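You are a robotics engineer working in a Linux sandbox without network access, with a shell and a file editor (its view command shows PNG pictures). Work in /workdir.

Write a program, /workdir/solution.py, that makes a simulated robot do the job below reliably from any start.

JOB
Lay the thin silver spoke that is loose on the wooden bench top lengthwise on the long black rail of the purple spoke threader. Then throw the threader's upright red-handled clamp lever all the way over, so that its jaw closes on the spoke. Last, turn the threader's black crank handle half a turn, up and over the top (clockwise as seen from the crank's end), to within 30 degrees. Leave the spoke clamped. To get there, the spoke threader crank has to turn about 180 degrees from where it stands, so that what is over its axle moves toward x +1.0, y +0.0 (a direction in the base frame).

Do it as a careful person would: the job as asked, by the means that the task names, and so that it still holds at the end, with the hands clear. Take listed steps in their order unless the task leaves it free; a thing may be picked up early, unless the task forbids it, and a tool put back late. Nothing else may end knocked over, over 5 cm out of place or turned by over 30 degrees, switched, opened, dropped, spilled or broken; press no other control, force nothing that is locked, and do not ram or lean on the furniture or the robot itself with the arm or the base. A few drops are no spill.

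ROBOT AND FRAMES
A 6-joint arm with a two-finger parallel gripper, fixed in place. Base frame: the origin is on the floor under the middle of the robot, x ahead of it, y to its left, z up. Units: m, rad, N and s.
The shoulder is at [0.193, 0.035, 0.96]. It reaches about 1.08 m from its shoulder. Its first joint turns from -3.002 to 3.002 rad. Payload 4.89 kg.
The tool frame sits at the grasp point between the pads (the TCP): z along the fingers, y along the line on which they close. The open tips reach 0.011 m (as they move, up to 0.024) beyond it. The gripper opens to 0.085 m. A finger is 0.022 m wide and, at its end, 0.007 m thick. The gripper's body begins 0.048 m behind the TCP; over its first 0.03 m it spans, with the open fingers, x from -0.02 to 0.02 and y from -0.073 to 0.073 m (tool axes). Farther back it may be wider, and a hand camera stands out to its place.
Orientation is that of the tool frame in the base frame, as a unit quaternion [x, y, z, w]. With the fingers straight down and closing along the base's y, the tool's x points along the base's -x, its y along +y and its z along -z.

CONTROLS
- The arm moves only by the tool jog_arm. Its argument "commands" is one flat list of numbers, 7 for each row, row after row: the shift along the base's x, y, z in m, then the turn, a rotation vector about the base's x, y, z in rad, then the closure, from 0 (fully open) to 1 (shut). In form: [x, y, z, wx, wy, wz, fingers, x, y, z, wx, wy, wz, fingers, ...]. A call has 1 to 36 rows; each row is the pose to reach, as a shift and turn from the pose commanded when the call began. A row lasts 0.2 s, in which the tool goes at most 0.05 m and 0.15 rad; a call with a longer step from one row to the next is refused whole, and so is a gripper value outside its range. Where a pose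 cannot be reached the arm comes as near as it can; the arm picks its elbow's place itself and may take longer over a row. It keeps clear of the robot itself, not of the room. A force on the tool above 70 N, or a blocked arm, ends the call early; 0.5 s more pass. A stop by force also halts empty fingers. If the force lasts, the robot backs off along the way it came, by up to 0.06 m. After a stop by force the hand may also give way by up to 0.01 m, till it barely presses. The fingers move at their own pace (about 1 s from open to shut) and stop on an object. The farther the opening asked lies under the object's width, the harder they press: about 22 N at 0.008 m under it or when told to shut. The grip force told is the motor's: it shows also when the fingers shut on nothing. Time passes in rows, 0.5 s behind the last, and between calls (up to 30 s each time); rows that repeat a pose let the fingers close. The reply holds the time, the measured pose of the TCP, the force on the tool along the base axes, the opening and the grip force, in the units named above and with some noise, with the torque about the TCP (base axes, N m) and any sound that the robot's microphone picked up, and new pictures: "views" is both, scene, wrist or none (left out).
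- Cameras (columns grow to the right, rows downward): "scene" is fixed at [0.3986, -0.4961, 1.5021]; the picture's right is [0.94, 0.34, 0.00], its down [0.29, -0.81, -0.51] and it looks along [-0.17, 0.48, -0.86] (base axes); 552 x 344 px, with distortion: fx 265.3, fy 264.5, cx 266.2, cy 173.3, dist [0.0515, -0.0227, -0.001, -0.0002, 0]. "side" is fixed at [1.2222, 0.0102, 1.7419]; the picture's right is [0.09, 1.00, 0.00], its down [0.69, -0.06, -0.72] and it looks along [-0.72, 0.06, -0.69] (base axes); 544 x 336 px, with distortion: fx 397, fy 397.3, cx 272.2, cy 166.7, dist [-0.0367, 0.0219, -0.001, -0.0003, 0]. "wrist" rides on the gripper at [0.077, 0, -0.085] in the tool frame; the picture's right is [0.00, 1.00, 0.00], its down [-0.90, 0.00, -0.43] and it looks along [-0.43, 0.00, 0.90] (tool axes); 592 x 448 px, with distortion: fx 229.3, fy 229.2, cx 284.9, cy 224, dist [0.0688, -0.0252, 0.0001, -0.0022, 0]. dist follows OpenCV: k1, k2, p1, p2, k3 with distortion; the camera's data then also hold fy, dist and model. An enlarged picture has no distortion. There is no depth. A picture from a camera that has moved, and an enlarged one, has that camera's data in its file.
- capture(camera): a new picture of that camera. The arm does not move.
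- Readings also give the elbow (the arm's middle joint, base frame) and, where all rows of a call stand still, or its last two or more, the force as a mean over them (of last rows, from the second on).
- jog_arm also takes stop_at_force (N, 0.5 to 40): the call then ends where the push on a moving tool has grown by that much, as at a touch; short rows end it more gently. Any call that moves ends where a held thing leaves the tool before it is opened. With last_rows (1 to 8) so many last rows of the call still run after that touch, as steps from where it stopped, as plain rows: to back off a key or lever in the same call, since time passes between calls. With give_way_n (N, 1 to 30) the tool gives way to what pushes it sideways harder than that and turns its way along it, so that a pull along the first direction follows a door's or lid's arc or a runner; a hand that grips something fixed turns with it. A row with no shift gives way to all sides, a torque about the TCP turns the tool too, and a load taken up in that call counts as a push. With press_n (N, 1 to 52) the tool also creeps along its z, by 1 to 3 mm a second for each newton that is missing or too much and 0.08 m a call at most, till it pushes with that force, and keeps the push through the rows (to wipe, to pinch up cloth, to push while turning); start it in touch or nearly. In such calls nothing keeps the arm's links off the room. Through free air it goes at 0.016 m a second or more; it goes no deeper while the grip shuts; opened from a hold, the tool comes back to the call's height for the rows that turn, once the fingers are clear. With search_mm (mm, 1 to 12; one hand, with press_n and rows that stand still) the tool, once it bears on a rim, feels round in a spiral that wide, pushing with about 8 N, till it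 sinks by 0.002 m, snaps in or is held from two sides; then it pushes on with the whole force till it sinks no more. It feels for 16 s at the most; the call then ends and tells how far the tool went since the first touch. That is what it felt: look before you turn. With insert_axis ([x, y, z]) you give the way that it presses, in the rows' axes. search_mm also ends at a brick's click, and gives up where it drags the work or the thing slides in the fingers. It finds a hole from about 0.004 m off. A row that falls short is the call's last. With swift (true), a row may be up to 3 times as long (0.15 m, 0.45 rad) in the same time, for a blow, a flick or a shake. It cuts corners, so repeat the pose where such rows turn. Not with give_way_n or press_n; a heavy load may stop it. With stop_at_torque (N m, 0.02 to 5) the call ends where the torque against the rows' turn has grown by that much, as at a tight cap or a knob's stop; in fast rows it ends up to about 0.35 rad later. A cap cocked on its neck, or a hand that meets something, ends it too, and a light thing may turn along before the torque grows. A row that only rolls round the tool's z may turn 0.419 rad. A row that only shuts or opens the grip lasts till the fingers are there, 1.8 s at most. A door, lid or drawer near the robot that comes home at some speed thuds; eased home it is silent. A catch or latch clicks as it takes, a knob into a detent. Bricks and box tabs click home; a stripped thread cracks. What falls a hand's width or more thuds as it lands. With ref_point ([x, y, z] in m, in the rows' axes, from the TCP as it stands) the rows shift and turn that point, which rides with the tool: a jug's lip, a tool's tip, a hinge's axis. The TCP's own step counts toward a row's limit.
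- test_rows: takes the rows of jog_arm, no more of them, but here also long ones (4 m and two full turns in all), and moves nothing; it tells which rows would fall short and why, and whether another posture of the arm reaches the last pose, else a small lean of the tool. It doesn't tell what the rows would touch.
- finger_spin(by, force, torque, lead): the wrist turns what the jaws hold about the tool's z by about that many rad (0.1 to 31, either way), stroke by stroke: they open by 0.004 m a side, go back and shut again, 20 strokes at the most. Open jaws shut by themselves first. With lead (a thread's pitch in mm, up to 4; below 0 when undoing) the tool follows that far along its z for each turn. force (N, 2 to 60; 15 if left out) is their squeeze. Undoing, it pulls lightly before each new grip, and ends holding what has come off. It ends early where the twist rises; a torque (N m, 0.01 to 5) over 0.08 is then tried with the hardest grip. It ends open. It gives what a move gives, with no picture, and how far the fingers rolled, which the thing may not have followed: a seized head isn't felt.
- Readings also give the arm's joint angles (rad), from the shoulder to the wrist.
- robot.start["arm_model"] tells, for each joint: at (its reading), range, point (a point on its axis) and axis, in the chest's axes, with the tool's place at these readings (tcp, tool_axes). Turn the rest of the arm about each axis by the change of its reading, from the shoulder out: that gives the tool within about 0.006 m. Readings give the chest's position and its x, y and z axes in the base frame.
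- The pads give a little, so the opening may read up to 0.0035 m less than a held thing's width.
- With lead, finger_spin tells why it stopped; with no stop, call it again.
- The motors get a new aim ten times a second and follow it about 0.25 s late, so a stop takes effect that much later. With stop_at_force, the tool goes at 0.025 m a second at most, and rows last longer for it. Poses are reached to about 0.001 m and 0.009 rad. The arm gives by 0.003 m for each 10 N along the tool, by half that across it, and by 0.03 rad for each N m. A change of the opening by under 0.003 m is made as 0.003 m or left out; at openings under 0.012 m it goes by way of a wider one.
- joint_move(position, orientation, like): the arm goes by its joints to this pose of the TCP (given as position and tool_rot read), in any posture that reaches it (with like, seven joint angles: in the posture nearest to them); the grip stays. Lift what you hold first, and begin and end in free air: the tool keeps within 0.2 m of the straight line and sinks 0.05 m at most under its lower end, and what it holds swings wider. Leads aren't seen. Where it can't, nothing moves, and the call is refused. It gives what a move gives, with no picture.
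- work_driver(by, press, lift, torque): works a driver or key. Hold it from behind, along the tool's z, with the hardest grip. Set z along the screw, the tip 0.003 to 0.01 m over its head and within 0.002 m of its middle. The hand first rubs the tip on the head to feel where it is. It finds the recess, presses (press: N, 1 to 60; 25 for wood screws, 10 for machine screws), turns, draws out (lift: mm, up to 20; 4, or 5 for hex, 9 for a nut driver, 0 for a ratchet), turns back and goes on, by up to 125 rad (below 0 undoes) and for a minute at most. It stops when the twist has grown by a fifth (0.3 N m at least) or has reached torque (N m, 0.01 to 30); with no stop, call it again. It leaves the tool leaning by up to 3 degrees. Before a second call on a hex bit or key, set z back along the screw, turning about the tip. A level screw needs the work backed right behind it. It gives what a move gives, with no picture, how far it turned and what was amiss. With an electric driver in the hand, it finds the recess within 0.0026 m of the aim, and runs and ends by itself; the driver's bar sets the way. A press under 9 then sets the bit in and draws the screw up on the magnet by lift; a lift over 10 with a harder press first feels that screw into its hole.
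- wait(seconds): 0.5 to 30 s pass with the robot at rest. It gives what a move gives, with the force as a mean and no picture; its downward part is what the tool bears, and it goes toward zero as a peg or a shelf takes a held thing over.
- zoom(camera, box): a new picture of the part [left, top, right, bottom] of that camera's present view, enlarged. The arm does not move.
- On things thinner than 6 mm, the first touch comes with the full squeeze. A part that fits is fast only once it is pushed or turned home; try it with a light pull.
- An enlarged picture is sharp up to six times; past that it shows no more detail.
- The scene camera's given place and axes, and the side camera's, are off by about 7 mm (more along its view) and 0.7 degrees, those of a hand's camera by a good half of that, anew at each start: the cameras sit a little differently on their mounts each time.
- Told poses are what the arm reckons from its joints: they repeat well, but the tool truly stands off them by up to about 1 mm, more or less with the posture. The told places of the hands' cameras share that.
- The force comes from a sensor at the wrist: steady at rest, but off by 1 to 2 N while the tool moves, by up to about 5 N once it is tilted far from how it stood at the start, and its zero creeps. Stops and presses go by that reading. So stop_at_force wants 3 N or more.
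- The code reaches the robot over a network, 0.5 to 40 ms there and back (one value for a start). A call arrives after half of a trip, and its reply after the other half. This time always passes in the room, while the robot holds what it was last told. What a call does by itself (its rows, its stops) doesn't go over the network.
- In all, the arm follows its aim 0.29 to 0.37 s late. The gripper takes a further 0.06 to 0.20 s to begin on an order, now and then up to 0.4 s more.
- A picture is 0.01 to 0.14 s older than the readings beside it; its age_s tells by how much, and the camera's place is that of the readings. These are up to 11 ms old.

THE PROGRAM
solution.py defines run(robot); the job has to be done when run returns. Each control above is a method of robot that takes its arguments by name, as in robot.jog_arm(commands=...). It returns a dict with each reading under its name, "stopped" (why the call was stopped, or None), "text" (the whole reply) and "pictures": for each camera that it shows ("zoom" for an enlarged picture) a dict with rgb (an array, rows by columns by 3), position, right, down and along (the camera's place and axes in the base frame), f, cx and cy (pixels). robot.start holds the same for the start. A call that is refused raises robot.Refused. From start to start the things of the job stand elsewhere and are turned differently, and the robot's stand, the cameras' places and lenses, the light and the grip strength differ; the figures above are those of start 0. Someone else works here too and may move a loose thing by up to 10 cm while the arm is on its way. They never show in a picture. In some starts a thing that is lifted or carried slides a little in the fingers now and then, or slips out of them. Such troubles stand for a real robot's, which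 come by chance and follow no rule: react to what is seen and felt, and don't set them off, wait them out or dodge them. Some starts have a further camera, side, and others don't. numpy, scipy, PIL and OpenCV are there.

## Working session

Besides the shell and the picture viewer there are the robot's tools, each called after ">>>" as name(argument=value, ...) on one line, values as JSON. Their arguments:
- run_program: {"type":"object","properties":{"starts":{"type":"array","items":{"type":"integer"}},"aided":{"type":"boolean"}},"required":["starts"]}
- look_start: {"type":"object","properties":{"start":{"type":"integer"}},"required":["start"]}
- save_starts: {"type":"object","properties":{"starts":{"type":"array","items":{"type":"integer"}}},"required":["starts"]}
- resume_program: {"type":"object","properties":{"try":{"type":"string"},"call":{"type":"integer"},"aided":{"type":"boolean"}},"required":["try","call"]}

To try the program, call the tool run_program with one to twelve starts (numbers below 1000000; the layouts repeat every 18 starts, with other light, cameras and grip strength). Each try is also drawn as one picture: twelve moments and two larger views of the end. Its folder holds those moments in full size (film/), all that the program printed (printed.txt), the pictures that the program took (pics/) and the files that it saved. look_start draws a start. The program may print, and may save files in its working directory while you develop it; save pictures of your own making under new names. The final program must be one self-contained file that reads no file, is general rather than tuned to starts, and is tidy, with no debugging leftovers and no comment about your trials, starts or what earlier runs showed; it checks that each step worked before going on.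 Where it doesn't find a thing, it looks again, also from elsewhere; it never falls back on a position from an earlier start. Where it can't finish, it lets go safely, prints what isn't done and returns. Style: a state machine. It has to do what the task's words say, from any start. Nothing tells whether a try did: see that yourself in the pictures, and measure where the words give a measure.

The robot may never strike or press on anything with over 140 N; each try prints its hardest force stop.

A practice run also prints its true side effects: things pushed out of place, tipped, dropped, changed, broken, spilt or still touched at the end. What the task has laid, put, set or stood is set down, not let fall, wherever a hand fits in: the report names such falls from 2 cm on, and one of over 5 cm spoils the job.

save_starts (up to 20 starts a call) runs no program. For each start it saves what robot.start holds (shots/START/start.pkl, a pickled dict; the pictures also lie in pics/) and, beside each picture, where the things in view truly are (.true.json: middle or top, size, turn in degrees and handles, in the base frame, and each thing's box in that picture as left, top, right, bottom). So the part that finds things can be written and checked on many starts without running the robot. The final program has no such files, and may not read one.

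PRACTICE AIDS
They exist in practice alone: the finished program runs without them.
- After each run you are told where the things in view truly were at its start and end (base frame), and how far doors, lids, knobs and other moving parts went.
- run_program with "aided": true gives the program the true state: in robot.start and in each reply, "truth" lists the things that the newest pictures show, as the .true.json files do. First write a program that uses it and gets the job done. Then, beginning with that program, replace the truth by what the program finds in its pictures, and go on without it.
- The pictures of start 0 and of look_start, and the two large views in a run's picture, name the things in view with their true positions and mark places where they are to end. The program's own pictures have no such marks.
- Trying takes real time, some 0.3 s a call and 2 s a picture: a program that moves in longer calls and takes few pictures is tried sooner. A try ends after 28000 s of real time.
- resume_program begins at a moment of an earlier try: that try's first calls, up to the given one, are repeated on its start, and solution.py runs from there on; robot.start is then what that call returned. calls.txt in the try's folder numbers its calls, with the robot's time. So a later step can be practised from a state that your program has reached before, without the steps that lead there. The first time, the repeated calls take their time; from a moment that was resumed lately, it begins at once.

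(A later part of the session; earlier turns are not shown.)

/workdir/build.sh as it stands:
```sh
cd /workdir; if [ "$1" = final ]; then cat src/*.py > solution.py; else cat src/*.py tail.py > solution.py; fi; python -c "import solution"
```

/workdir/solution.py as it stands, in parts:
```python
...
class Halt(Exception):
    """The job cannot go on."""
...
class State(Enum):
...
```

View /workdir/v/final_ends.png

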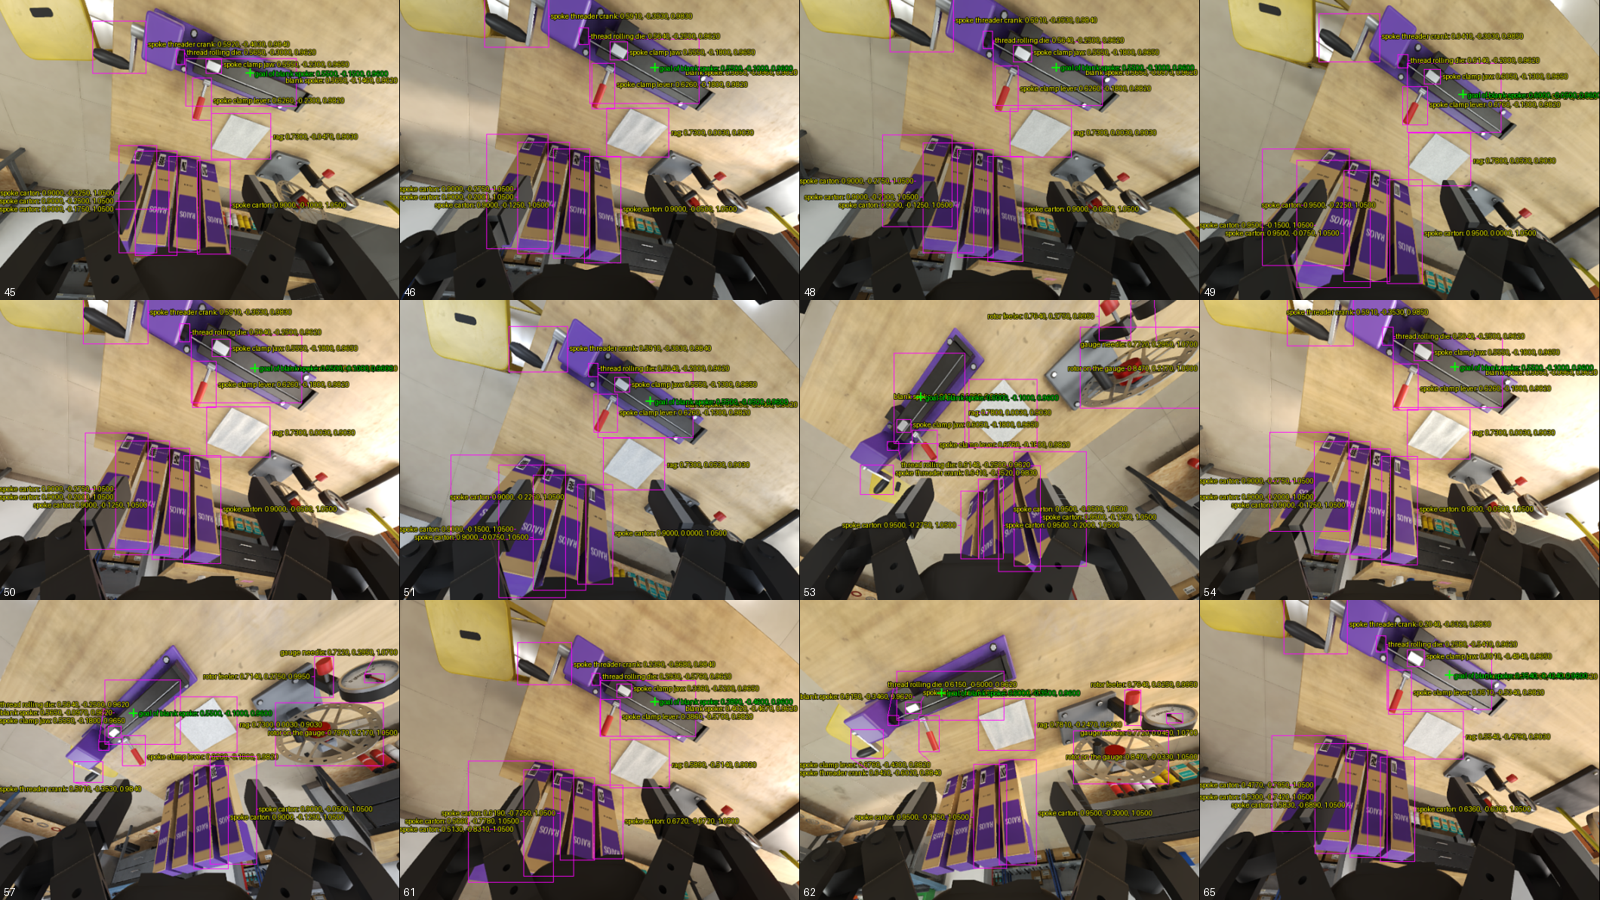

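>>> run_program(starts=[1011,1012,1013,1014,1015,1016,1019,1020,1023,2023,2024,2027])

```text
start 1011: the program ran to its end; ended at 200 s after 139 calls; force stops 0; side effects: none; picture: runs/017_start1011/film.png
truly, at the start (base frame, m): blank spoke middle [0.56, 0.345, 0.902], turned -99.0 degrees; spoke threader rail top [0.55, -0.1, 0.96], turned -90.0 degrees; spoke clamp lever middle [0.59, -0.18, 1.002], turned to 0.0 degrees (shut 0.0, open 60.0); spoke threader crank middle [0.509, -0.353, 0.985], turned to 90.0 degrees (shut 0.0, open 360.0); spoke clamp jaw middle [0.522, -0.18, 0.965], slid to 0.0 (shut 0.0, open 0.034); thread rolling die middle [0.564, -0.254, 0.962], turned to 90.0 degrees (shut 0.0, open 360.0)
truly, at the end (base frame, m): blank spoke middle [0.565, -0.095, 0.962], turned -90.0 degrees; spoke threader rail top [0.55, -0.1, 0.96], turned -90.0 degrees; spoke clamp lever middle [0.626, -0.18, 0.982], turned to 58.4 degrees (shut 0.0, open 60.0); spoke threader crank middle [0.591, -0.353, 0.983], turned to 273.1 degrees (shut 0.0, open 360.0); spoke carton middle [0.9, -0.05, 1.05], turned -90.0 degrees; spoke carton middle [0.9, -0.125, 1.05], turned -87.0 degrees; rotor on the gauge middle [0.797, 0.217, 1.05], turned to 0.0 degrees (shut 0.0, open 360.0); spoke clamp jaw middle [0.555, -0.18, 0.965], slid to 0.0331 (shut 0.0, open 0.034); rag middle [0.73, 0.003, 0.903], its own corners [[0.799, -0.066, 0.906], [0.801, 0.071, 0.905], [0.662, 0.074, 0.903], [0.66, -0.065, 0.904]], 100% lying open; spoke carton middle [0.9, -0.2, 1.05], turned -84.0 degrees; thread rolling die middle [0.564, -0.25, 0.962], turned to 273.1 degrees (shut 0.0, open 360.0); rotor feeler middle [0.714, 0.275, 0.995], slid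 to 0.0 (shut 0.0, open 0.02); spoke carton middle [0.9, -0.275, 1.05], turned -81.0 degrees
truly, parts that move: spoke clamp lever turns from 0 (shut) to 60 (open) degrees: 0 at the start, 0 to 59.3 on the way, 58.4 at the end; spoke threader crank turns from 0 (shut) to 360 (open) degrees: 90 at the start, 90 to 273.1 on the way, 273.1 at the end; spoke clamp jaw slides from 0 (shut) to 34 (open) mm: 0 at the start, 0 to 33.6 on the way, 33.1 at the end; thread rolling die turns from 0 (shut) to 360 (open) degrees: 90 at the start, 90 to 273.1 on the way, 273.1 at the end; gauge needle turns from 0 (shut) to 270 (open) degrees: 135 at the start, 135 to 135 on the way, 135 at the end; rotor feeler slides from 0 (shut) to 20 (open) mm: 0 at the start, 0 to 0 on the way, 0 at the end; rotor on the gauge turns from 0 (shut) to 360 (open) degrees: 0 at the start, 0 to 0 on the way, 0 at the end; wheel bench upper left drawer slides from 0 (shut) to 380 (open) mm: 0 at the start, 0 to 0 on the way, 0 at the end
The spoke has slipped out of the fingers; looking for it.
Done: the spoke is clamped on the rail and the crank has made its half turn.

start 1012: the program ran to its end; ended at 191 s after 127 calls; force stops 0; side effects: none; picture: runs/017_start1012/film.png
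truly, at the start (base frame, m): blank spoke middle [0.485, 0.559, 0.902], turned 149.0 degrees; spoke threader rail top [0.6, -0.05, 0.96], turned -90.0 degrees; spoke clamp lever middle [0.64, -0.13, 1.002], turned to 0.0 degrees (shut 0.0, open 60.0); spoke threader crank middle [0.559, -0.303, 0.985], turned to 90.0 degrees (shut 0.0, open 360.0); spoke clamp jaw middle [0.572, -0.13, 0.965], slid to 0.0 (shut 0.0, open 0.034); thread rolling die middle [0.614, -0.204, 0.962], turned to 90.0 degrees (shut 0.0, open 360.0)
truly, at the end (base frame, m): blank spoke middle [0.615, -0.046, 0.962], turned -90.0 degrees; spoke threader rail top [0.6, -0.05, 0.96], turned -90.0 degrees; spoke clamp lever middle [0.676, -0.13, 0.982], turned to 58.4 degrees (shut 0.0, open 60.0); spoke threader crank middle [0.641, -0.302, 0.985], turned to 270.3 degrees (shut 0.0, open 360.0); spoke carton middle [0.95, 0.0, 1.05], turned -90.0 degrees; rotor on the gauge middle [0.847, 0.267, 1.05], turned to 0.0 degrees (shut 0.0, open 360.0); spoke carton middle [0.95, -0.075, 1.05], turned -87.0 degrees; gauge needle middle [0.772, 0.345, 1.07], turned to 135.0 degrees (shut 0.0, open 270.0); rag middle [0.78, 0.053, 0.903], its own corners [[0.849, -0.016, 0.906], [0.851, 0.121, 0.905], [0.712, 0.124, 0.903], [0.71, -0.015, 0.904]], 100% lying open; spoke carton middle [0.95, -0.15, 1.05], turned -84.0 degrees; spoke clamp jaw middle [0.605, -0.13, 0.965], slid to 0.0331 (shut 0.0, open 0.034); rotor feeler middle [0.764, 0.325, 0.995], slid to 0.0 (shut 0.0, open 0.02); spoke carton middle [0.95, -0.225, 1.05], turned -81.0 degrees; thread rolling die middle [0.614, -0.2, 0.962], turned to 270.3 degrees (shut 0.0, open 360.0)
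truly, parts that move: spoke clamp lever turns from 0 (shut) to 60 (open) degrees: 0 at the start, 0 to 59.3 on the way, 58.4 at the end; spoke threader crank turns from 0 (shut) to 360 (open) degrees: 90 at the start, 90 to 270.3 on the way, 270.3 at the end; spoke clamp jaw slides from 0 (shut) to 34 (open) mm: 0 at the start, 0 to 33.6 on the way, 33.1 at the end; thread rolling die turns from 0 (shut) to 360 (open) degrees: 90 at the start, 90 to 270.3 on the way, 270.3 at the end; gauge needle turns from 0 (shut) to 270 (open) degrees: 135 at the start, 135 to 135 on the way, 135 at the end; rotor feeler slides from 0 (shut) to 20 (open) mm: 0 at the start, 0 to 0 on the way, 0 at the end; wheel in the truing stand turns from 0 (shut) to 360 (open) degrees: 0 at the start, 0 to 0 on the way, 0 at the end; rotor on the gauge turns from 0 (shut) to 360 (open) degrees: 0 at the start, 0 to 0 on the way, 0 at the end
Done: the spoke is clamped on the rail and the crank has made its half turn.

start 1013: the program ran to its end; ended at 172 s after 121 calls; force stops 0; side effects: none; picture: runs/017_start1013/film.png
truly, at the start (base frame, m): blank spoke middle [0.5, 0.532, 0.902], turned -38.0 degrees; spoke threader rail top [0.6, -0.05, 0.96], turned -90.0 degrees; spoke clamp lever middle [0.64, -0.13, 1.002], turned to 0.0 degrees (shut 0.0, open 60.0); spoke threader crank middle [0.559, -0.303, 0.985], turned to 90.0 degrees (shut 0.0, open 360.0); spoke clamp jaw middle [0.572, -0.13, 0.965], slid to 0.0 (shut 0.0, open 0.034); thread rolling die middle [0.614, -0.204, 0.962], turned to 90.0 degrees (shut 0.0, open 360.0)
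truly, at the end (base frame, m): blank spoke middle [0.615, -0.045, 0.962], turned -90.0 degrees; spoke threader rail top [0.6, -0.05, 0.96], turned -90.0 degrees; spoke clamp lever middle [0.676, -0.13, 0.982], turned to 58.4 degrees (shut 0.0, open 60.0); spoke threader crank middle [0.641, -0.302, 0.984], turned to 271.6 degrees (shut 0.0, open 360.0); spoke carton middle [0.95, 0.0, 1.05], turned -90.0 degrees; rotor on the gauge middle [0.847, 0.267, 1.05], turned to 0.0 degrees (shut 0.0, open 360.0); spoke carton middle [0.95, -0.075, 1.05], turned -87.0 degrees; gauge needle middle [0.772, 0.345, 1.07], turned to 135.0 degrees (shut 0.0, open 270.0); rag middle [0.78, 0.053, 0.903], its own corners [[0.849, -0.016, 0.906], [0.851, 0.121, 0.905], [0.712, 0.124, 0.903], [0.71, -0.015, 0.904]], 100% lying open; spoke carton middle [0.95, -0.15, 1.05], turned -84.0 degrees; spoke clamp jaw middle [0.605, -0.13, 0.965], slid to 0.0331 (shut 0.0, open 0.034); rotor feeler middle [0.764, 0.325, 0.995], slid to 0.0 (shut 0.0, open 0.02); spoke carton middle [0.95, -0.225, 1.05], turned -81.0 degrees; thread rolling die middle [0.614, -0.2, 0.962], turned to 271.6 degrees (shut 0.0, open 360.0)
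truly, parts that move: spoke clamp lever turns from 0 (shut) to 60 (open) degrees: 0 at the start, 0 to 59.5 on the way, 58.4 at the end; spoke threader crank turns from 0 (shut) to 360 (open) degrees: 90 at the start, 90 to 271.6 on the way, 271.6 at the end; spoke clamp jaw slides from 0 (shut) to 34 (open) mm: 0 at the start, 0 to 33.7 on the way, 33.1 at the end; thread rolling die turns from 0 (shut) to 360 (open) degrees: 90 at the start, 90 to 271.6 on the way, 271.6 at the end; gauge needle turns from 0 (shut) to 270 (open) degrees: 135 at the start, 135 to 135 on the way, 135 at the end; rotor feeler slides from 0 (shut) to 20 (open) mm: 0 at the start, 0 to 0 on the way, 0 at the end; wheel bench upper left drawer slides from 0 (shut) to 380 (open) mm: 0 at the start, 0 to 0 on the way, 0 at the end; wheel bench lower left drawer slides from 0 (shut) to 380 (open) mm: 0 at the start, 0 to 0 on the way, 0 at the end
Done: the spoke is clamped on the rail and the crank has made its half turn.

start 1014: the program ran to its end; ended at 175 s after 124 calls; force stops 0; side effects: none; picture: runs/017_start1014/film.png
truly, at the start (base frame, m): blank spoke middle [0.622, 0.195, 0.902], turned -27.0 degrees; spoke threader rail top [0.55, -0.1, 0.96], turned -90.0 degrees; spoke clamp lever middle [0.59, -0.18, 1.002], turned to 0.0 degrees (shut 0.0, open 60.0); spoke threader crank middle [0.509, -0.353, 0.985], turned to 90.0 degrees (shut 0.0, open 360.0); rotor feeler middle [0.714, 0.275, 0.995], slid to 0.0 (shut 0.0, open 0.02); rotor on the gauge middle [0.797, 0.217, 1.05], turned to 0.0 degrees (shut 0.0, open 360.0); spoke clamp jaw middle [0.522, -0.18, 0.965], slid to 0.0 (shut 0.0, open 0.034)
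truly, at the end (base frame, m): blank spoke middle [0.565, -0.096, 0.962], turned -90.0 degrees; spoke threader rail top [0.55, -0.1, 0.96], turned -90.0 degrees; spoke clamp lever middle [0.626, -0.18, 0.982], turned to 58.3 degrees (shut 0.0, open 60.0); spoke threader crank middle [0.591, -0.353, 0.984], turned to 272.0 degrees (shut 0.0, open 360.0); spoke clamp jaw middle [0.555, -0.18, 0.965], slid to 0.0331 (shut 0.0, open 0.034); thread rolling die middle [0.564, -0.25, 0.962], turned to 272.0 degrees (shut 0.0, open 360.0); spoke carton middle [0.9, -0.2, 1.05], turned -84.0 degrees; spoke carton middle [0.9, -0.275, 1.05], turned -81.0 degrees; spoke carton middle [0.9, -0.125, 1.05], turned -87.0 degrees; spoke carton middle [0.9, -0.05, 1.05], turned -90.0 degrees; rag middle [0.73, 0.003, 0.903], its own corners [[0.799, -0.066, 0.906], [0.801, 0.071, 0.905], [0.662, 0.074, 0.903], [0.66, -0.065, 0.904]], 100% lying open
truly, parts that move: spoke clamp lever turns from 0 (shut) to 60 (open) degrees: 0 at the start, 0 to 59.4 on the way, 58.3 at the end; spoke threader crank turns from 0 (shut) to 360 (open) degrees: 90 at the start, 90 to 272 on the way, 272 at the end; rotor feeler slides from 0 (shut) to 20 (open) mm: 0 at the start, 0 to 0 on the way, 0 at the end; rotor on the gauge turns from 0 (shut) to 360 (open) degrees: 0 at the start, 0 to 0 on the way, 0 at the end; spoke clamp jaw slides from 0 (shut) to 34 (open) mm: 0 at the start, 0 to 33.6 on the way, 33.1 at the end; thread rolling die turns from 0 (shut) to 360 (open) degrees: 90 at the start, 90 to 272 on the way, 272 at the end; gauge needle turns from 0 (shut) to 270 (open) degrees: 135 at the start, 135 to 135 on the way, 135 at the end; wheel bench upper right drawer slides from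 0 (shut) to 380 (open) mm: 0 at the start, 0 to 0 on the way, 0 at the end
Done: the spoke is clamped on the rail and the crank has made its half turn.

start 1015: the program ran to its end; ended at 208 s after 146 calls; force stops 0; side effects: none; picture: runs/017_start1015/film.png
truly, at the start (base frame, m): blank spoke middle [0.837, -0.255, 0.902], turned -4.0 degrees; spoke threader rail top [0.389, -0.46, 0.96], turned -135.0 degrees; spoke clamp lever middle [0.361, -0.544, 1.002], turned to 0.0 degrees (shut 0.0, open 60.0); spoke threader crank middle [0.181, -0.609, 0.985], turned to 90.0 degrees (shut 0.0, open 360.0); spoke clamp jaw middle [0.313, -0.496, 0.965], slid to 0.0 (shut 0.0, open 0.034); thread rolling die middle [0.29, -0.579, 0.962], turned to 90.0 degrees (shut 0.0, open 360.0)
truly, at the end (base frame, m): blank spoke middle [0.402, -0.467, 0.962], turned -135.0 degrees; spoke threader rail top [0.389, -0.46, 0.96], turned -135.0 degrees; spoke clamp lever middle [0.386, -0.57, 0.982], turned to 58.4 degrees (shut 0.0, open 60.0); spoke threader crank middle [0.239, -0.668, 0.985], turned to 269.9 degrees (shut 0.0, open 360.0); thread rolling die middle [0.293, -0.576, 0.962], turned to 269.9 degrees (shut 0.0, open 360.0); spoke clamp jaw middle [0.336, -0.52, 0.965], slid to 0.0331 (shut 0.0, open 0.034); spoke carton middle [0.566, -0.778, 1.05], turned -129.0 degrees; spoke carton middle [0.513, -0.831, 1.05], turned -126.0 degrees; spoke carton middle [0.619, -0.725, 1.05], turned -132.0 degrees; spoke carton middle [0.672, -0.672, 1.05], turned -135.0 degrees; rag middle [0.589, -0.514, 0.903], its own corners [[0.589, -0.612, 0.906], [0.687, -0.516, 0.905], [0.591, -0.416, 0.903], [0.491, -0.513, 0.904]], 100%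 lying open
truly, parts that move: spoke clamp lever turns from 0 (shut) to 60 (open) degrees: 0 at the start, 0 to 59.6 on the way, 58.4 at the end; spoke threader crank turns from 0 (shut) to 360 (open) degrees: 90 at the start, 90 to 269.9 on the way, 269.9 at the end; spoke clamp jaw slides from 0 (shut) to 34 (open) mm: 0 at the start, 0 to 33.8 on the way, 33.1 at the end; thread rolling die turns from 0 (shut) to 360 (open) degrees: 90 at the start, 90 to 269.9 on the way, 269.9 at the end; gauge needle turns from 0 (shut) to 270 (open) degrees: 135 at the start, 135 to 135 on the way, 135 at the end; rotor feeler slides from 0 (shut) to 20 (open) mm: 0 at the start, 0 to 0 on the way, 0 at the end; rotor on the gauge turns from 0 (shut) to 360 (open) degrees: 0 at the start, 0 to 0 on the way, 0 at the end; wheel bench upper right drawer slides from 0 (shut) to 380 (open) mm: 0 at the start, 0 to 0 on the way, 0 at the end
This hold doesn't suit the rail; laying the spoke down to take it anew.
Done: the spoke is clamped on the rail and the crank has made its half turn.

start 1016: the program ran to its end; ended at 202 s after 137 calls; force stops 0; side effects: none; picture: runs/017_start1016/film.png
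truly, at the start (base frame, m): blank spoke middle [0.467, -0.233, 0.902], turned 50.0 degrees; spoke threader rail top [0.6, -0.35, 0.96], turned -90.0 degrees; spoke clamp lever middle [0.64, -0.43, 1.002], turned to 0.0 degrees (shut 0.0, open 60.0); spoke threader crank middle [0.559, -0.603, 0.985], turned to 90.0 degrees (shut 0.0, open 360.0)
truly, at the end (base frame, m): blank spoke middle [0.615, -0.345, 0.962], turned -90.0 degrees; spoke threader rail top [0.6, -0.35, 0.96], turned -90.0 degrees; spoke clamp lever middle [0.676, -0.43, 0.982], turned to 58.4 degrees (shut 0.0, open 60.0); spoke threader crank middle [0.642, -0.602, 0.984], turned to 271.0 degrees (shut 0.0, open 360.0); spoke clamp jaw middle [0.605, -0.43, 0.965], slid to 0.0331 (shut 0.0, open 0.034); gauge needle middle [0.772, 0.045, 1.07], turned to 135.0 degrees (shut 0.0, open 270.0); rotor on the gauge middle [0.847, -0.033, 1.05], turned to 0.0 degrees (shut 0.0, open 360.0); rag middle [0.781, -0.247, 0.903], its own corners [[0.849, -0.316, 0.906], [0.851, -0.179, 0.905], [0.713, -0.176, 0.903], [0.71, -0.315, 0.904]], 100% lying open; rotor feeler middle [0.764, 0.025, 0.995], slid to 0.0 (shut 0.0, open 0.02); thread rolling die middle [0.615, -0.5, 0.962], turned to 271.0 degrees (shut 0.0, open 360.0); spoke carton middle [0.95, -0.3, 1.05], turned -90.0 degrees; spoke carton middle [0.95, -0.375, 1.05], turned -87.0 degrees
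truly, parts that move: spoke clamp lever turns from 0 (shut) to 60 (open) degrees: 0 at the start, 0 to 59.2 on the way, 58.4 at the end; spoke threader crank turns from 0 (shut) to 360 (open) degrees: 90 at the start, 89.9 to 271 on the way, 271 at the end; thread rolling die turns from 0 (shut) to 360 (open) degrees: 90 at the start, 89.9 to 271 on the way, 271 at the end; spoke clamp jaw slides from 0 (shut) to 34 (open) mm: 0 at the start, 0 to 33.5 on the way, 33.1 at the end; gauge needle turns from 0 (shut) to 270 (open) degrees: 135 at the start, 135 to 135 on the way, 135 at the end; rotor feeler slides from 0 (shut) to 20 (open) mm: 0 at the start, 0 to 0 on the way, 0 at the end; rotor on the gauge turns from 0 (shut) to 360 (open) degrees: 0 at the start, 0 to 0 on the way, 0 at the end; wheel in the truing stand turns from 0 (shut) to 360 (open) degrees: 0 at the start, 0 to 0 on the way, 0 at the end
Done: the spoke is clamped on the rail and the crank has made its half turn.

start 1019: the program ran to its end; ended at 197 s after 139 calls; force stops 0; side effects: none; picture: runs/017_start1019/film.png
truly, at the start (base frame, m): blank spoke middle [0.742, -0.234, 0.902], turned -149.0 degrees; spoke threader rail top [0.353, -0.424, 0.96], turned -135.0 degrees; spoke clamp lever middle [0.325, -0.509, 1.002], turned to 0.0 degrees (shut 0.0, open 60.0); spoke threader crank middle [0.145, -0.574, 0.985], turned to 90.0 degrees (shut 0.0, open 360.0); spoke clamp jaw middle [0.277, -0.461, 0.965], slid to 0.0 (shut 0.0, open 0.034)
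truly, at the end (base frame, m): blank spoke middle [0.366, -0.432, 0.962], turned -135.0 degrees; spoke threader rail top [0.353, -0.424, 0.96], turned -135.0 degrees; spoke clamp lever middle [0.351, -0.535, 0.982], turned to 58.4 degrees (shut 0.0, open 60.0); spoke threader crank middle [0.204, -0.632, 0.983], turned to 272.1 degrees (shut 0.0, open 360.0); spoke clamp jaw middle [0.3, -0.484, 0.965], slid to 0.0331 (shut 0.0, open 0.034); thread rolling die middle [0.257, -0.541, 0.962], turned to 272.1 degrees (shut 0.0, open 360.0); spoke carton middle [0.53, -0.743, 1.05], turned -129.0 degrees; spoke carton middle [0.477, -0.796, 1.05], turned -126.0 degrees; spoke carton middle [0.583, -0.69, 1.05], turned -132.0 degrees; spoke carton middle [0.636, -0.637, 1.05], turned -135.0 degrees; rag middle [0.554, -0.479, 0.903], its own corners [[0.553, -0.577, 0.906], [0.651, -0.481, 0.905], [0.556, -0.381, 0.903], [0.456, -0.478, 0.904]], 100% lying open
truly, parts that move: spoke clamp lever turns from 0 (shut) to 60 (open) degrees: 0 at the start, 0 to 59.4 on the way, 58.4 at the end; spoke threader crank turns from 0 (shut) to 360 (open) degrees: 90 at the start, 90 to 272.1 on the way, 272.1 at the end; spoke clamp jaw slides from 0 (shut) to 34 (open) mm: 0 at the start, 0 to 33.6 on the way, 33.1 at the end; thread rolling die turns from 0 (shut) to 360 (open) degrees: 90 at the start, 90 to 272.1 on the way, 272.1 at the end; gauge needle turns from 0 (shut) to 270 (open) degrees: 135 at the start, 135 to 135 on the way, 135 at the end; rotor feeler slides from 0 (shut) to 20 (open) mm: 0 at the start, 0 to 0 on the way, 0 at the end; rotor on the gauge turns from 0 (shut) to 360 (open) degrees: 0 at the start, 0 to 0 on the way, 0 at the end; wheel bench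 upper right drawer slides from 0 (shut) to 380 (open) mm: 0 at the start, 0 to 0 on the way, 0 at the end
The spoke isn't where it was seen; looking again.
Done: the spoke is clamped on the rail and the crank has made its half turn.

start 1020: the program ran to its end; ended at 174 s after 128 calls; force stops 0; side effects: none; picture: runs/017_start1020/film.png
truly, at the start (base frame, m): blank spoke middle [0.605, 0.528, 0.902], turned -13.0 degrees; spoke threader rail top [0.55, -0.1, 0.96], turned -90.0 degrees; spoke clamp lever middle [0.59, -0.18, 1.002], turned to 0.0 degrees (shut 0.0, open 60.0); spoke threader crank middle [0.509, -0.353, 0.985], turned to 90.0 degrees (shut 0.0, open 360.0); spoke clamp jaw middle [0.522, -0.18, 0.965], slid to 0.0 (shut 0.0, open 0.034); thread rolling die middle [0.564, -0.254, 0.962], turned to 90.0 degrees (shut 0.0, open 360.0)
truly, at the end (base frame, m): blank spoke middle [0.565, -0.096, 0.962], turned -90.0 degrees; spoke threader rail top [0.55, -0.1, 0.96], turned -90.0 degrees; spoke clamp lever middle [0.626, -0.18, 0.982], turned to 58.3 degrees (shut 0.0, open 60.0); spoke threader crank middle [0.591, -0.353, 0.984], turned to 271.6 degrees (shut 0.0, open 360.0); spoke clamp jaw middle [0.555, -0.18, 0.965], slid to 0.0331 (shut 0.0, open 0.034); thread rolling die middle [0.564, -0.25, 0.962], turned to 271.6 degrees (shut 0.0, open 360.0); spoke carton middle [0.9, -0.2, 1.05], turned -84.0 degrees; spoke carton middle [0.9, -0.275, 1.05], turned -81.0 degrees; spoke carton middle [0.9, -0.125, 1.05], turned -87.0 degrees; spoke carton middle [0.9, -0.05, 1.05], turned -90.0 degrees; rag middle [0.73, 0.003, 0.903], its own corners [[0.799, -0.067, 0.906], [0.801, 0.071, 0.905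], [0.662, 0.074, 0.903], [0.66, -0.065, 0.904]], 100% lying open
truly, parts that move: spoke clamp lever turns from 0 (shut) to 60 (open) degrees: 0 at the start, 0 to 59.5 on the way, 58.3 at the end; spoke threader crank turns from 0 (shut) to 360 (open) degrees: 90 at the start, 90 to 271.6 on the way, 271.6 at the end; spoke clamp jaw slides from 0 (shut) to 34 (open) mm: 0 at the start, 0 to 33.7 on the way, 33.1 at the end; thread rolling die turns from 0 (shut) to 360 (open) degrees: 90 at the start, 90 to 271.6 on the way, 271.6 at the end; gauge needle turns from 0 (shut) to 270 (open) degrees: 135 at the start, 135 to 135 on the way, 135 at the end; rotor feeler slides from 0 (shut) to 20 (open) mm: 0 at the start, 0 to 0 on the way, 0 at the end; rotor on the gauge turns from 0 (shut) to 360 (open) degrees: 0 at the start, 0 to 0 on the way, 0 at the end; wheel in the truing stand turns from 0 (shut) to 360 (open) degrees: 0 at the start, 0 to 0 on the way, 0 at the end
Done: the spoke is clamped on the rail and the crank has made its half turn.

start 1023: the program ran to its end; ended at 231 s after 157 calls; force stops 0; side effects: none; picture: runs/017_start1023/film.png
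truly, at the start (base frame, m): blank spoke middle [0.572, 0.423, 0.902], turned -84.0 degrees; spoke threader rail top [0.55, -0.05, 0.96], turned -90.0 degrees; spoke clamp lever middle [0.59, -0.13, 1.002], turned to 0.0 degrees (shut 0.0, open 60.0); spoke threader crank middle [0.509, -0.303, 0.985], turned to 90.0 degrees (shut 0.0, open 360.0); spoke clamp jaw middle [0.522, -0.13, 0.965], slid to 0.0 (shut 0.0, open 0.034); thread rolling die middle [0.564, -0.204, 0.962], turned to 90.0 degrees (shut 0.0, open 360.0)
truly, at the end (base frame, m): blank spoke middle [0.565, -0.046, 0.962], turned -90.0 degrees; spoke threader rail top [0.55, -0.05, 0.96], turned -90.0 degrees; spoke clamp lever middle [0.626, -0.13, 0.982], turned to 58.4 degrees (shut 0.0, open 60.0); spoke threader crank middle [0.591, -0.303, 0.984], turned to 271.9 degrees (shut 0.0, open 360.0); spoke clamp jaw middle [0.555, -0.13, 0.965], slid to 0.0331 (shut 0.0, open 0.034); thread rolling die middle [0.564, -0.2, 0.962], turned to 271.9 degrees (shut 0.0, open 360.0); spoke carton middle [0.9, -0.15, 1.05], turned -84.0 degrees; spoke carton middle [0.9, -0.225, 1.05], turned -81.0 degrees; spoke carton middle [0.9, -0.075, 1.05], turned -87.0 degrees; spoke carton middle [0.9, 0.0, 1.05], turned -90.0 degrees; rag middle [0.73, 0.053, 0.903], its own corners [[0.799, -0.016, 0.906], [0.801, 0.121, 0.905], [0.662, 0.124, 0.903], [0.66, -0.015, 0.904]], 100% lying open
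truly, parts that move: spoke clamp lever turns from 0 (shut) to 60 (open) degrees: 0 at the start, 0 to 59.3 on the way, 58.4 at the end; spoke threader crank turns from 0 (shut) to 360 (open) degrees: 90 at the start, 90 to 271.9 on the way, 271.9 at the end; spoke clamp jaw slides from 0 (shut) to 34 (open) mm: 0 at the start, 0 to 33.6 on the way, 33.1 at the end; thread rolling die turns from 0 (shut) to 360 (open) degrees: 90 at the start, 90 to 271.9 on the way, 271.9 at the end; gauge needle turns from 0 (shut) to 270 (open) degrees: 135 at the start, 135 to 135 on the way, 135 at the end; rotor feeler slides from 0 (shut) to 20 (open) mm: 0 at the start, 0 to 0 on the way, 0 at the end; rotor on the gauge turns from 0 (shut) to 360 (open) degrees: 0 at the start, 0 to 0 on the way, 0 at the end; wheel in the truing stand turns from 0 (shut) to 360 (open) degrees: 0 at the start, 0 to 0 on the way, 0 at the end
The spoke has slipped out of the fingers; looking for it.
The spoke has slipped out of the fingers; looking for it.
Done: the spoke is clamped on the rail and the crank has made its half turn.

start 2023: the program ran to its end; ended at 406 s after 102 calls; force stops 0; side effects: spoke clamp was not taken as far as it goes; picture: runs/017_start2023/film.png
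truly, at the start (base frame, m): blank spoke middle [0.837, -0.255, 0.902], turned -4.0 degrees; spoke threader rail top [0.389, -0.46, 0.96], turned -135.0 degrees; spoke clamp lever middle [0.361, -0.545, 1.002], turned to 0.0 degrees (shut 0.0, open 60.0); spoke threader crank middle [0.181, -0.609, 0.985], turned to 90.0 degrees (shut 0.0, open 360.0); thread rolling die middle [0.29, -0.579, 0.962], turned to 90.0 degrees (shut 0.0, open 360.0)
truly, at the end (base frame, m): blank spoke middle [0.837, -0.255, 0.902], turned -4.0 degrees; spoke threader rail top [0.389, -0.46, 0.96], turned -135.0 degrees; spoke clamp lever middle [0.361, -0.545, 1.002], turned to 0.0 degrees (shut 0.0, open 60.0); spoke threader crank middle [0.181, -0.609, 0.985], turned to 90.0 degrees (shut 0.0, open 360.0); spoke clamp jaw middle [0.312, -0.496, 0.965], slid to 0.0 (shut 0.0, open 0.034); thread rolling die middle [0.29, -0.579, 0.962], turned to 90.0 degrees (shut 0.0, open 360.0); rag middle [0.589, -0.515, 0.903], its own corners [[0.588, -0.612, 0.906], [0.687, -0.516, 0.905], [0.591, -0.416, 0.903], [0.491, -0.513, 0.904]], 100% lying open; spoke carton middle [0.566, -0.778, 1.05], turned -129.0 degrees; spoke carton middle [0.619, -0.725, 1.05], turned -132.0 degrees; spoke carton middle [0.512, -0.831, 1.05], turned -126.0 degrees; spoke carton middle [0.672, -0.672, 1.05], turned -135.0 degrees
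truly, parts that move: spoke clamp lever turns from 0 (shut) to 60 (open) degrees: 0 at the start, 0 to 0 on the way, 0 at the end; spoke threader crank turns from 0 (shut) to 360 (open) degrees: 90 at the start, 90 to 90 on the way, 90 at the end; thread rolling die turns from 0 (shut) to 360 (open) degrees: 90 at the start, 90 to 90 on the way, 90 at the end; spoke clamp jaw slides from 0 (shut) to 34 (open) mm: 0 at the start, 0 to 0 on the way, 0 at the end; rotor feeler slides from 0 (shut) to 20 (open) mm: 0 at the start, 0 to 0 on the way, 0 at the end; rotor on the gauge turns from 0 (shut) to 360 (open) degrees: 0 at the start, 0 to 0 on the way, 0 at the end
Stopped, as 4 tries at the step find_threader weren't enough. Not done: laying the spoke on the rail; closing the clamp on the spoke; turning the crank half a turn.

start 2024: the program ran to its end; ended at 203 s after 135 calls; force stops 0; side effects: none; picture: runs/017_start2024/film.png
truly, at the start (base frame, m): blank spoke middle [0.467, -0.233, 0.902], turned 49.0 degrees; spoke threader rail top [0.6, -0.35, 0.96], turned -90.0 degrees; spoke clamp lever middle [0.64, -0.43, 1.002], turned to 0.0 degrees (shut 0.0, open 60.0); spoke threader crank middle [0.559, -0.603, 0.985], turned to 90.0 degrees (shut 0.0, open 360.0); spoke clamp jaw middle [0.572, -0.43, 0.965], slid to 0.0 (shut 0.0, open 0.034); thread rolling die middle [0.614, -0.504, 0.962], turned to 90.0 degrees (shut 0.0, open 360.0)
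truly, at the end (base frame, m): blank spoke middle [0.615, -0.347, 0.962], turned -90.0 degrees; spoke threader rail top [0.6, -0.35, 0.96], turned -90.0 degrees; spoke clamp lever middle [0.676, -0.43, 0.982], turned to 58.4 degrees (shut 0.0, open 60.0); spoke threader crank middle [0.641, -0.603, 0.983], turned to 272.4 degrees (shut 0.0, open 360.0); spoke clamp jaw middle [0.605, -0.43, 0.965], slid to 0.0331 (shut 0.0, open 0.034); gauge needle middle [0.772, 0.045, 1.07], turned to 135.0 degrees (shut 0.0, open 270.0); rotor on the gauge middle [0.847, -0.033, 1.05], turned to 0.0 degrees (shut 0.0, open 360.0); rag middle [0.78, -0.247, 0.903], its own corners [[0.849, -0.317, 0.906], [0.851, -0.179, 0.905], [0.712, -0.176, 0.903], [0.71, -0.315, 0.904]], 100% lying open; rotor feeler middle [0.764, 0.025, 0.995], slid to 0.0 (shut 0.0, open 0.02); thread rolling die middle [0.614, -0.5, 0.962], turned to 272.4 degrees (shut 0.0, open 360.0); spoke carton middle [0.95, -0.3, 1.05], turned -90.0 degrees; spoke carton middle [0.95, -0.375, 1.05], turned -87.0 degrees
truly, parts that move: spoke clamp lever turns from 0 (shut) to 60 (open) degrees: 0 at the start, 0 to 59.3 on the way, 58.4 at the end; spoke threader crank turns from 0 (shut) to 360 (open) degrees: 90 at the start, 90 to 272.4 on the way, 272.4 at the end; spoke clamp jaw slides from 0 (shut) to 34 (open) mm: 0 at the start, 0 to 33.6 on the way, 33.1 at the end; thread rolling die turns from 0 (shut) to 360 (open) degrees: 90 at the start, 90 to 272.4 on the way, 272.4 at the end; gauge needle turns from 0 (shut) to 270 (open) degrees: 135 at the start, 135 to 135 on the way, 135 at the end; rotor feeler slides from 0 (shut) to 20 (open) mm: 0 at the start, 0 to 0 on the way, 0 at the end; rotor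 on the gauge turns from 0 (shut) to 360 (open) degrees: 0 at the start, 0 to 0 on the way, 0 at the end; wheel in the truing stand turns from 0 (shut) to 360 (open) degrees: 0 at the start, 0 to 0 on the way, 0 at the end
Done: the spoke is clamped on the rail and the crank has made its half turn.

start 2027: the program ran to its end; ended at 269 s after 184 calls; force stops 0; side effects: none; picture: runs/017_start2027/film.png
truly, at the start (base frame, m): blank spoke middle [0.742, -0.233, 0.902], turned -149.0 degrees; spoke threader rail top [0.354, -0.424, 0.96], turned -135.0 degrees; spoke clamp lever middle [0.325, -0.509, 1.002], turned to 0.0 degrees (shut 0.0, open 60.0); spoke threader crank middle [0.146, -0.574, 0.985], turned to 90.0 degrees (shut 0.0, open 360.0); spoke clamp jaw middle [0.277, -0.461, 0.965], slid to 0.0 (shut 0.0, open 0.034); thread rolling die middle [0.255, -0.543, 0.962], turned to 90.0 degrees (shut 0.0, open 360.0)
truly, at the end (base frame, m): blank spoke middle [0.367, -0.431, 0.962], turned -135.0 degrees; spoke threader rail top [0.354, -0.424, 0.96], turned -135.0 degrees; spoke clamp lever middle [0.351, -0.534, 0.982], turned to 58.4 degrees (shut 0.0, open 60.0); spoke threader crank middle [0.204, -0.632, 0.986], turned to 268.1 degrees (shut 0.0, open 360.0); spoke clamp jaw middle [0.301, -0.484, 0.965], slid to 0.0331 (shut 0.0, open 0.034); thread rolling die middle [0.257, -0.541, 0.962], turned to 268.1 degrees (shut 0.0, open 360.0); spoke carton middle [0.53, -0.742, 1.05], turned -129.0 degrees; spoke carton middle [0.477, -0.795, 1.05], turned -126.0 degrees; spoke carton middle [0.583, -0.689, 1.05], turned -132.0 degrees; spoke carton middle [0.636, -0.636, 1.05], turned -135.0 degrees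; rag middle [0.554, -0.479, 0.903], its own corners [[0.553, -0.577, 0.906], [0.652, -0.481, 0.905], [0.556, -0.381, 0.903], [0.456, -0.478, 0.904]], 100% lying open
truly, parts that move: spoke clamp lever turns from 0 (shut) to 60 (open) degrees: 0 at the start, 0 to 59.3 on the way, 58.4 at the end; spoke threader crank turns from 0 (shut) to 360 (open) degrees: 90 at the start, 88.7 to 268.1 on the way, 268.1 at the end; spoke clamp jaw slides from 0 (shut) to 34 (open) mm: 0 at the start, 0 to 33.6 on the way, 33.1 at the end; thread rolling die turns from 0 (shut) to 360 (open) degrees: 90 at the start, 88.7 to 268.1 on the way, 268.1 at the end; gauge needle turns from 0 (shut) to 270 (open) degrees: 135 at the start, 135 to 135 on the way, 135 at the end; rotor feeler slides from 0 (shut) to 20 (open) mm: 0 at the start, 0 to 0 on the way, 0 at the end; rotor on the gauge turns from 0 (shut) to 360 (open) degrees: 0 at the start, 0 to 0 on the way, 0 at the end; wheel bench lower right drawer slides from 0 (shut) to 380 (open) mm: 0 at the start, 0 to 0 on the way, 0 at the end
The spoke isn't where it was seen; looking again.
This hold doesn't suit the rail; laying the spoke down to take it anew.
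The spoke has slipped out of the fingers; looking for it.
Done: the spoke is clamped on the rail and the crank has made its half turn.
```

```bash
cd /workdir
ls runs/017_start2023/pics | head -40; ls runs/017_start2023/pics | wc -l; head -30 runs/017_start2023/calls.txt | cut -c1-160; cat dev.py data.py | head -70
```

```text
000_scene.json
000_scene.png
000_side.json
000_side.png
000_wrist.json
000_wrist.png
001_wrist.json
001_wrist.png
013_wrist.json
013_wrist.png
033_wrist.json
033_wrist.png
034_zoom.json
034_zoom.png
035_zoom.json
035_zoom.png
044_wrist.json
044_wrist.png
094_wrist.json
094_wrist.png
134_wrist.json
134_wrist.png
135_zoom.json
135_zoom.png
136_zoom.json
136_zoom.png
26
1 0.0 s capture
2 5.2 s jog_arm
3 6.6 s jog_arm
4 7.5 s jog_arm
5 8.3 s jog_arm
6 9.2 s jog_arm
7 10.1 s jog_arm
8 11.0 s jog_arm
9 11.9 s jog_arm
10 12.8 s jog_arm
11 12.8 s capture
12 13.7 s jog_arm
13 14.6 s jog_arm
14 15.4 s jog_arm
15 16.3 s jog_arm
16 17.2 s jog_arm
17 18.1 s jog_arm
18 19.0 s jog_arm
19 19.9 s jog_arm
20 20.8 s jog_arm
21 22.4 s jog_arm
22 23.9 s jog_arm
23 25.6 s jog_arm
24 31.7 s jog_arm
25 36.6 s jog_arm
26 41.9 s jog_arm
27 41.9 s capture
28 41.9 s zoom
29 41.9 s zoom
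30 43.8 s jog_arm
import glob,pickle,time,sys
for f in sorted(glob.glob('/workdir/src/*.py')): exec(compile(open(f).read(),f,'exec'))
from data import *
np.set_printoptions(precision=4,suppress=True,linewidth=160)
def wv(p,mount=None):
    v=View(p,mount);v.hide_gripper(p['rep']['gripper_width']);return v
def true_frame(D):
    t=D['truth']['spoke threader rail'];return Frame([*t['top'][:2],0.9],np.radians(t['yaw']+90))
def err(F,T): return np.round(np.r_[T.into(F.origin)*1000,np.degrees(wrap(F.yaw-T.yaw))],1)
import pickle,glob,numpy as np,re
def runs():
    out={}
    for p in sorted(glob.glob('runs/00[78]_start*/log.pkl')):
        out[int(re.search(r'start(\d+)',p).group(1))]=p
    return out
def get(s):
    log=pickle.load(open(runs()[s],'rb'))
    D={};last=None;k=0
    for tag,r in log:
        if tag=='zoom': D[f'{last}z{k}']=dict(r['pictures']['zoom'],rep=D[last]['rep']);k+=1
        elif tag=='start':
            for c,v in r['pictures'].items(): D[c]=dict(v,rep=r)
            D['truth']={t['name']:t for t in r['truth']}
        elif r.get('pictures'):
            D[tag]=dict(r['pictures']['wrist'],rep=r);last=tag;k=0
    return D
def sheet(ims,cols,out,scale=1,labels=None):
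    import cv2
    ims=[cv2.resize(np.ascontiguousarray(i if i.ndim==3 else np.dstack([i]*3)),None,fx=scale,fy=scale,interpolation=cv2.INTER_AREA) for i in ims]
    if labels:
        for i,l in zip(ims,labels): cv2.putText(i,str(l),(4,14),0,0.45,(0,255,0),1)
    H=max(i.shape[0] for i in ims);W=max(i.shape[1] for i in ims)
    ims=[np.pad(i,((0,H-i.shape[0]),(0,W-i.shape[1]),(0,0))) for i in ims]
    while len(ims)%cols: ims.append(np.zeros((H,W,3),np.uint8))
    cv2.imwrite(out,np.vstack([np.hstack(ims[i:i+cols]) for i in range(0,len(ims),cols)])[:,:,::-1])
```

View /workdir/runs/017_start2023/film.png

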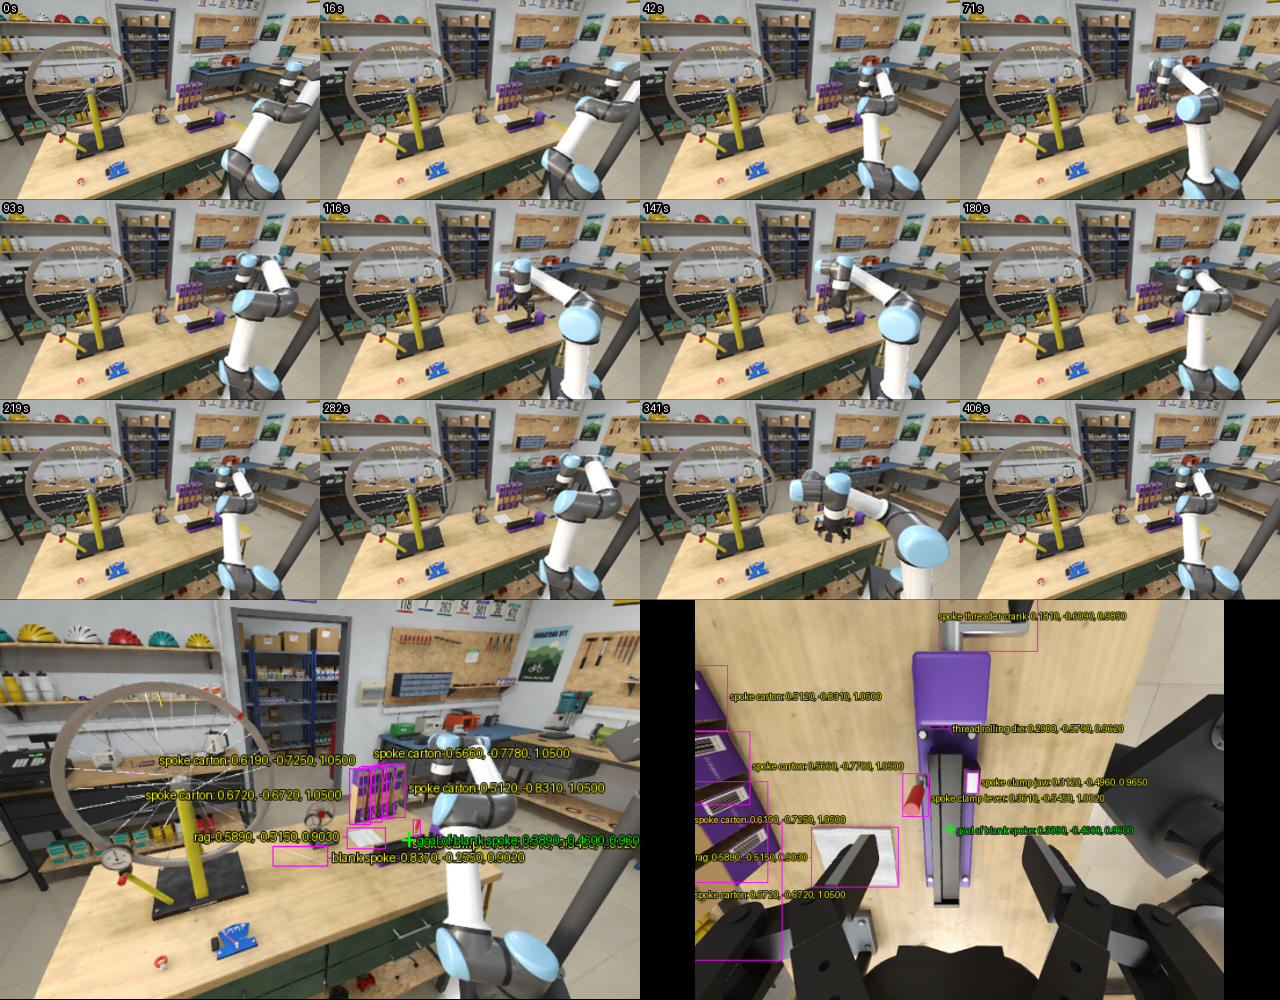

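```bash
cd /workdir && cp solution.py final_v2.py && sh build.sh && cat >> solution.py <<'E'
def hook(job, spy):
    job.visits[State.FIND_THREADER] = 0
    m = job.measure_threader
    def once():
        m(); raise Halt("test")
    job.measure_threader = once
E
echo ok
```

```text
ok
```

>>> run_program(starts=[2023], aided=true)

```text
start 2023: the program ran to its end; ended at 53 s after 10 calls; force stops 0; side effects: spoke clamp was not taken as far as it goes; picture: runs/018_start2023/film.png
truly, at the start (base frame, m): blank spoke middle [0.837, -0.255, 0.902], turned -4.0 degrees; spoke threader rail top [0.389, -0.46, 0.96], turned -135.0 degrees; spoke clamp lever middle [0.361, -0.545, 1.002], turned to 0.0 degrees (shut 0.0, open 60.0); spoke threader crank middle [0.181, -0.609, 0.985], turned to 90.0 degrees (shut 0.0, open 360.0); thread rolling die middle [0.29, -0.579, 0.962], turned to 90.0 degrees (shut 0.0, open 360.0)
truly, at the end (base frame, m): blank spoke middle [0.837, -0.255, 0.902], turned -4.0 degrees; spoke threader rail top [0.389, -0.46, 0.96], turned -135.0 degrees; spoke clamp lever middle [0.361, -0.545, 1.002], turned to 0.0 degrees (shut 0.0, open 60.0); spoke threader crank middle [0.181, -0.609, 0.985], turned to 90.0 degrees (shut 0.0, open 360.0); spoke clamp jaw middle [0.312, -0.496, 0.965], slid to 0.0 (shut 0.0, open 0.034); thread rolling die middle [0.29, -0.579, 0.962], turned to 90.0 degrees (shut 0.0, open 360.0); spoke carton middle [0.566, -0.778, 1.05], turned -129.0 degrees; spoke carton middle [0.619, -0.725, 1.05], turned -132.0 degrees; spoke carton middle [0.512, -0.831, 1.05], turned -126.0 degrees; rag middle [0.589, -0.515, 0.903], its own corners [[0.588, -0.612, 0.906], [0.687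, -0.516, 0.905], [0.591, -0.416, 0.903], [0.491, -0.513, 0.904]], 100% lying open; spoke carton middle [0.672, -0.672, 1.05], turned -135.0 degrees
truly, parts that move: spoke clamp lever turns from 0 (shut) to 60 (open) degrees: 0 at the start, 0 to 0 on the way, 0 at the end; spoke threader crank turns from 0 (shut) to 360 (open) degrees: 90 at the start, 90 to 90 on the way, 90 at the end; thread rolling die turns from 0 (shut) to 360 (open) degrees: 90 at the start, 90 to 90 on the way, 90 at the end; spoke clamp jaw slides from 0 (shut) to 34 (open) mm: 0 at the start, 0 to 0 on the way, 0 at the end
  ! 3 None ["out of reach, approached as far as the arm can: row 19 (row 19: the arm would meet the robot's body; short by 0.001 m and 0.052 rad)"] [-0.112, -0.5343, 1.2086]
  ! 5 None ["out of reach, approached as far as the arm can: row 27 (row 27: the arm would meet the robot's body; short by 0.005 m and 0.157 rad)"] [0.012, -0.5018, 1.1441]
  ! 6 None ['out of reach, approached as far as the arm can: row 31 (row 31: joint 3 at its end (1 is at the shoulder); short by 0.005 m and 0.0 rad)'] [0.3191, -0.5219, 1.1899]
  ! 7 None ['out of reach, approached as far as the arm can: row 18 (row 18: joint 3 at its end (1 is at the shoulder); short by 0.003 m and 0.052 rad)'] [0.2864, -0.5231, 1.2067]
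  ! 8 None ['out of reach, approached as far as the arm can: row 29 (row 29: joint 6 at its end (1 is at the shoulder); short by 0.004 m and 0.122 rad)'] [0.2156, -0.5184, 1.2249]
  ! 9 None ['out of reach, approached as far as the arm can: row 31 (row 31: joint 3 at its end (1 is at the shoulder); short by 0.004 m and 0.122 rad)'] [0.2879, -0.5131, 1.2196]
  ! 10 None ['out of reach, approached as far as the arm can: row 29 (row 29: joint 3 at its end (1 is at the shoulder); short by 0.003 m and 0.052 rad)'] [0.3077, -0.5111, 1.2106]
  ! 11 None ['out of reach, approached as far as the arm can: row 3 (row 3: joint 3 at its end (1 is at the shoulder); short by 0.005 m and 0.105 rad)'] [0.3138, -0.5101, 1.2088]
Stopped, as test. Not done: laying the spoke on the rail; closing the clamp on the spoke; turning the crank half a turn.
```

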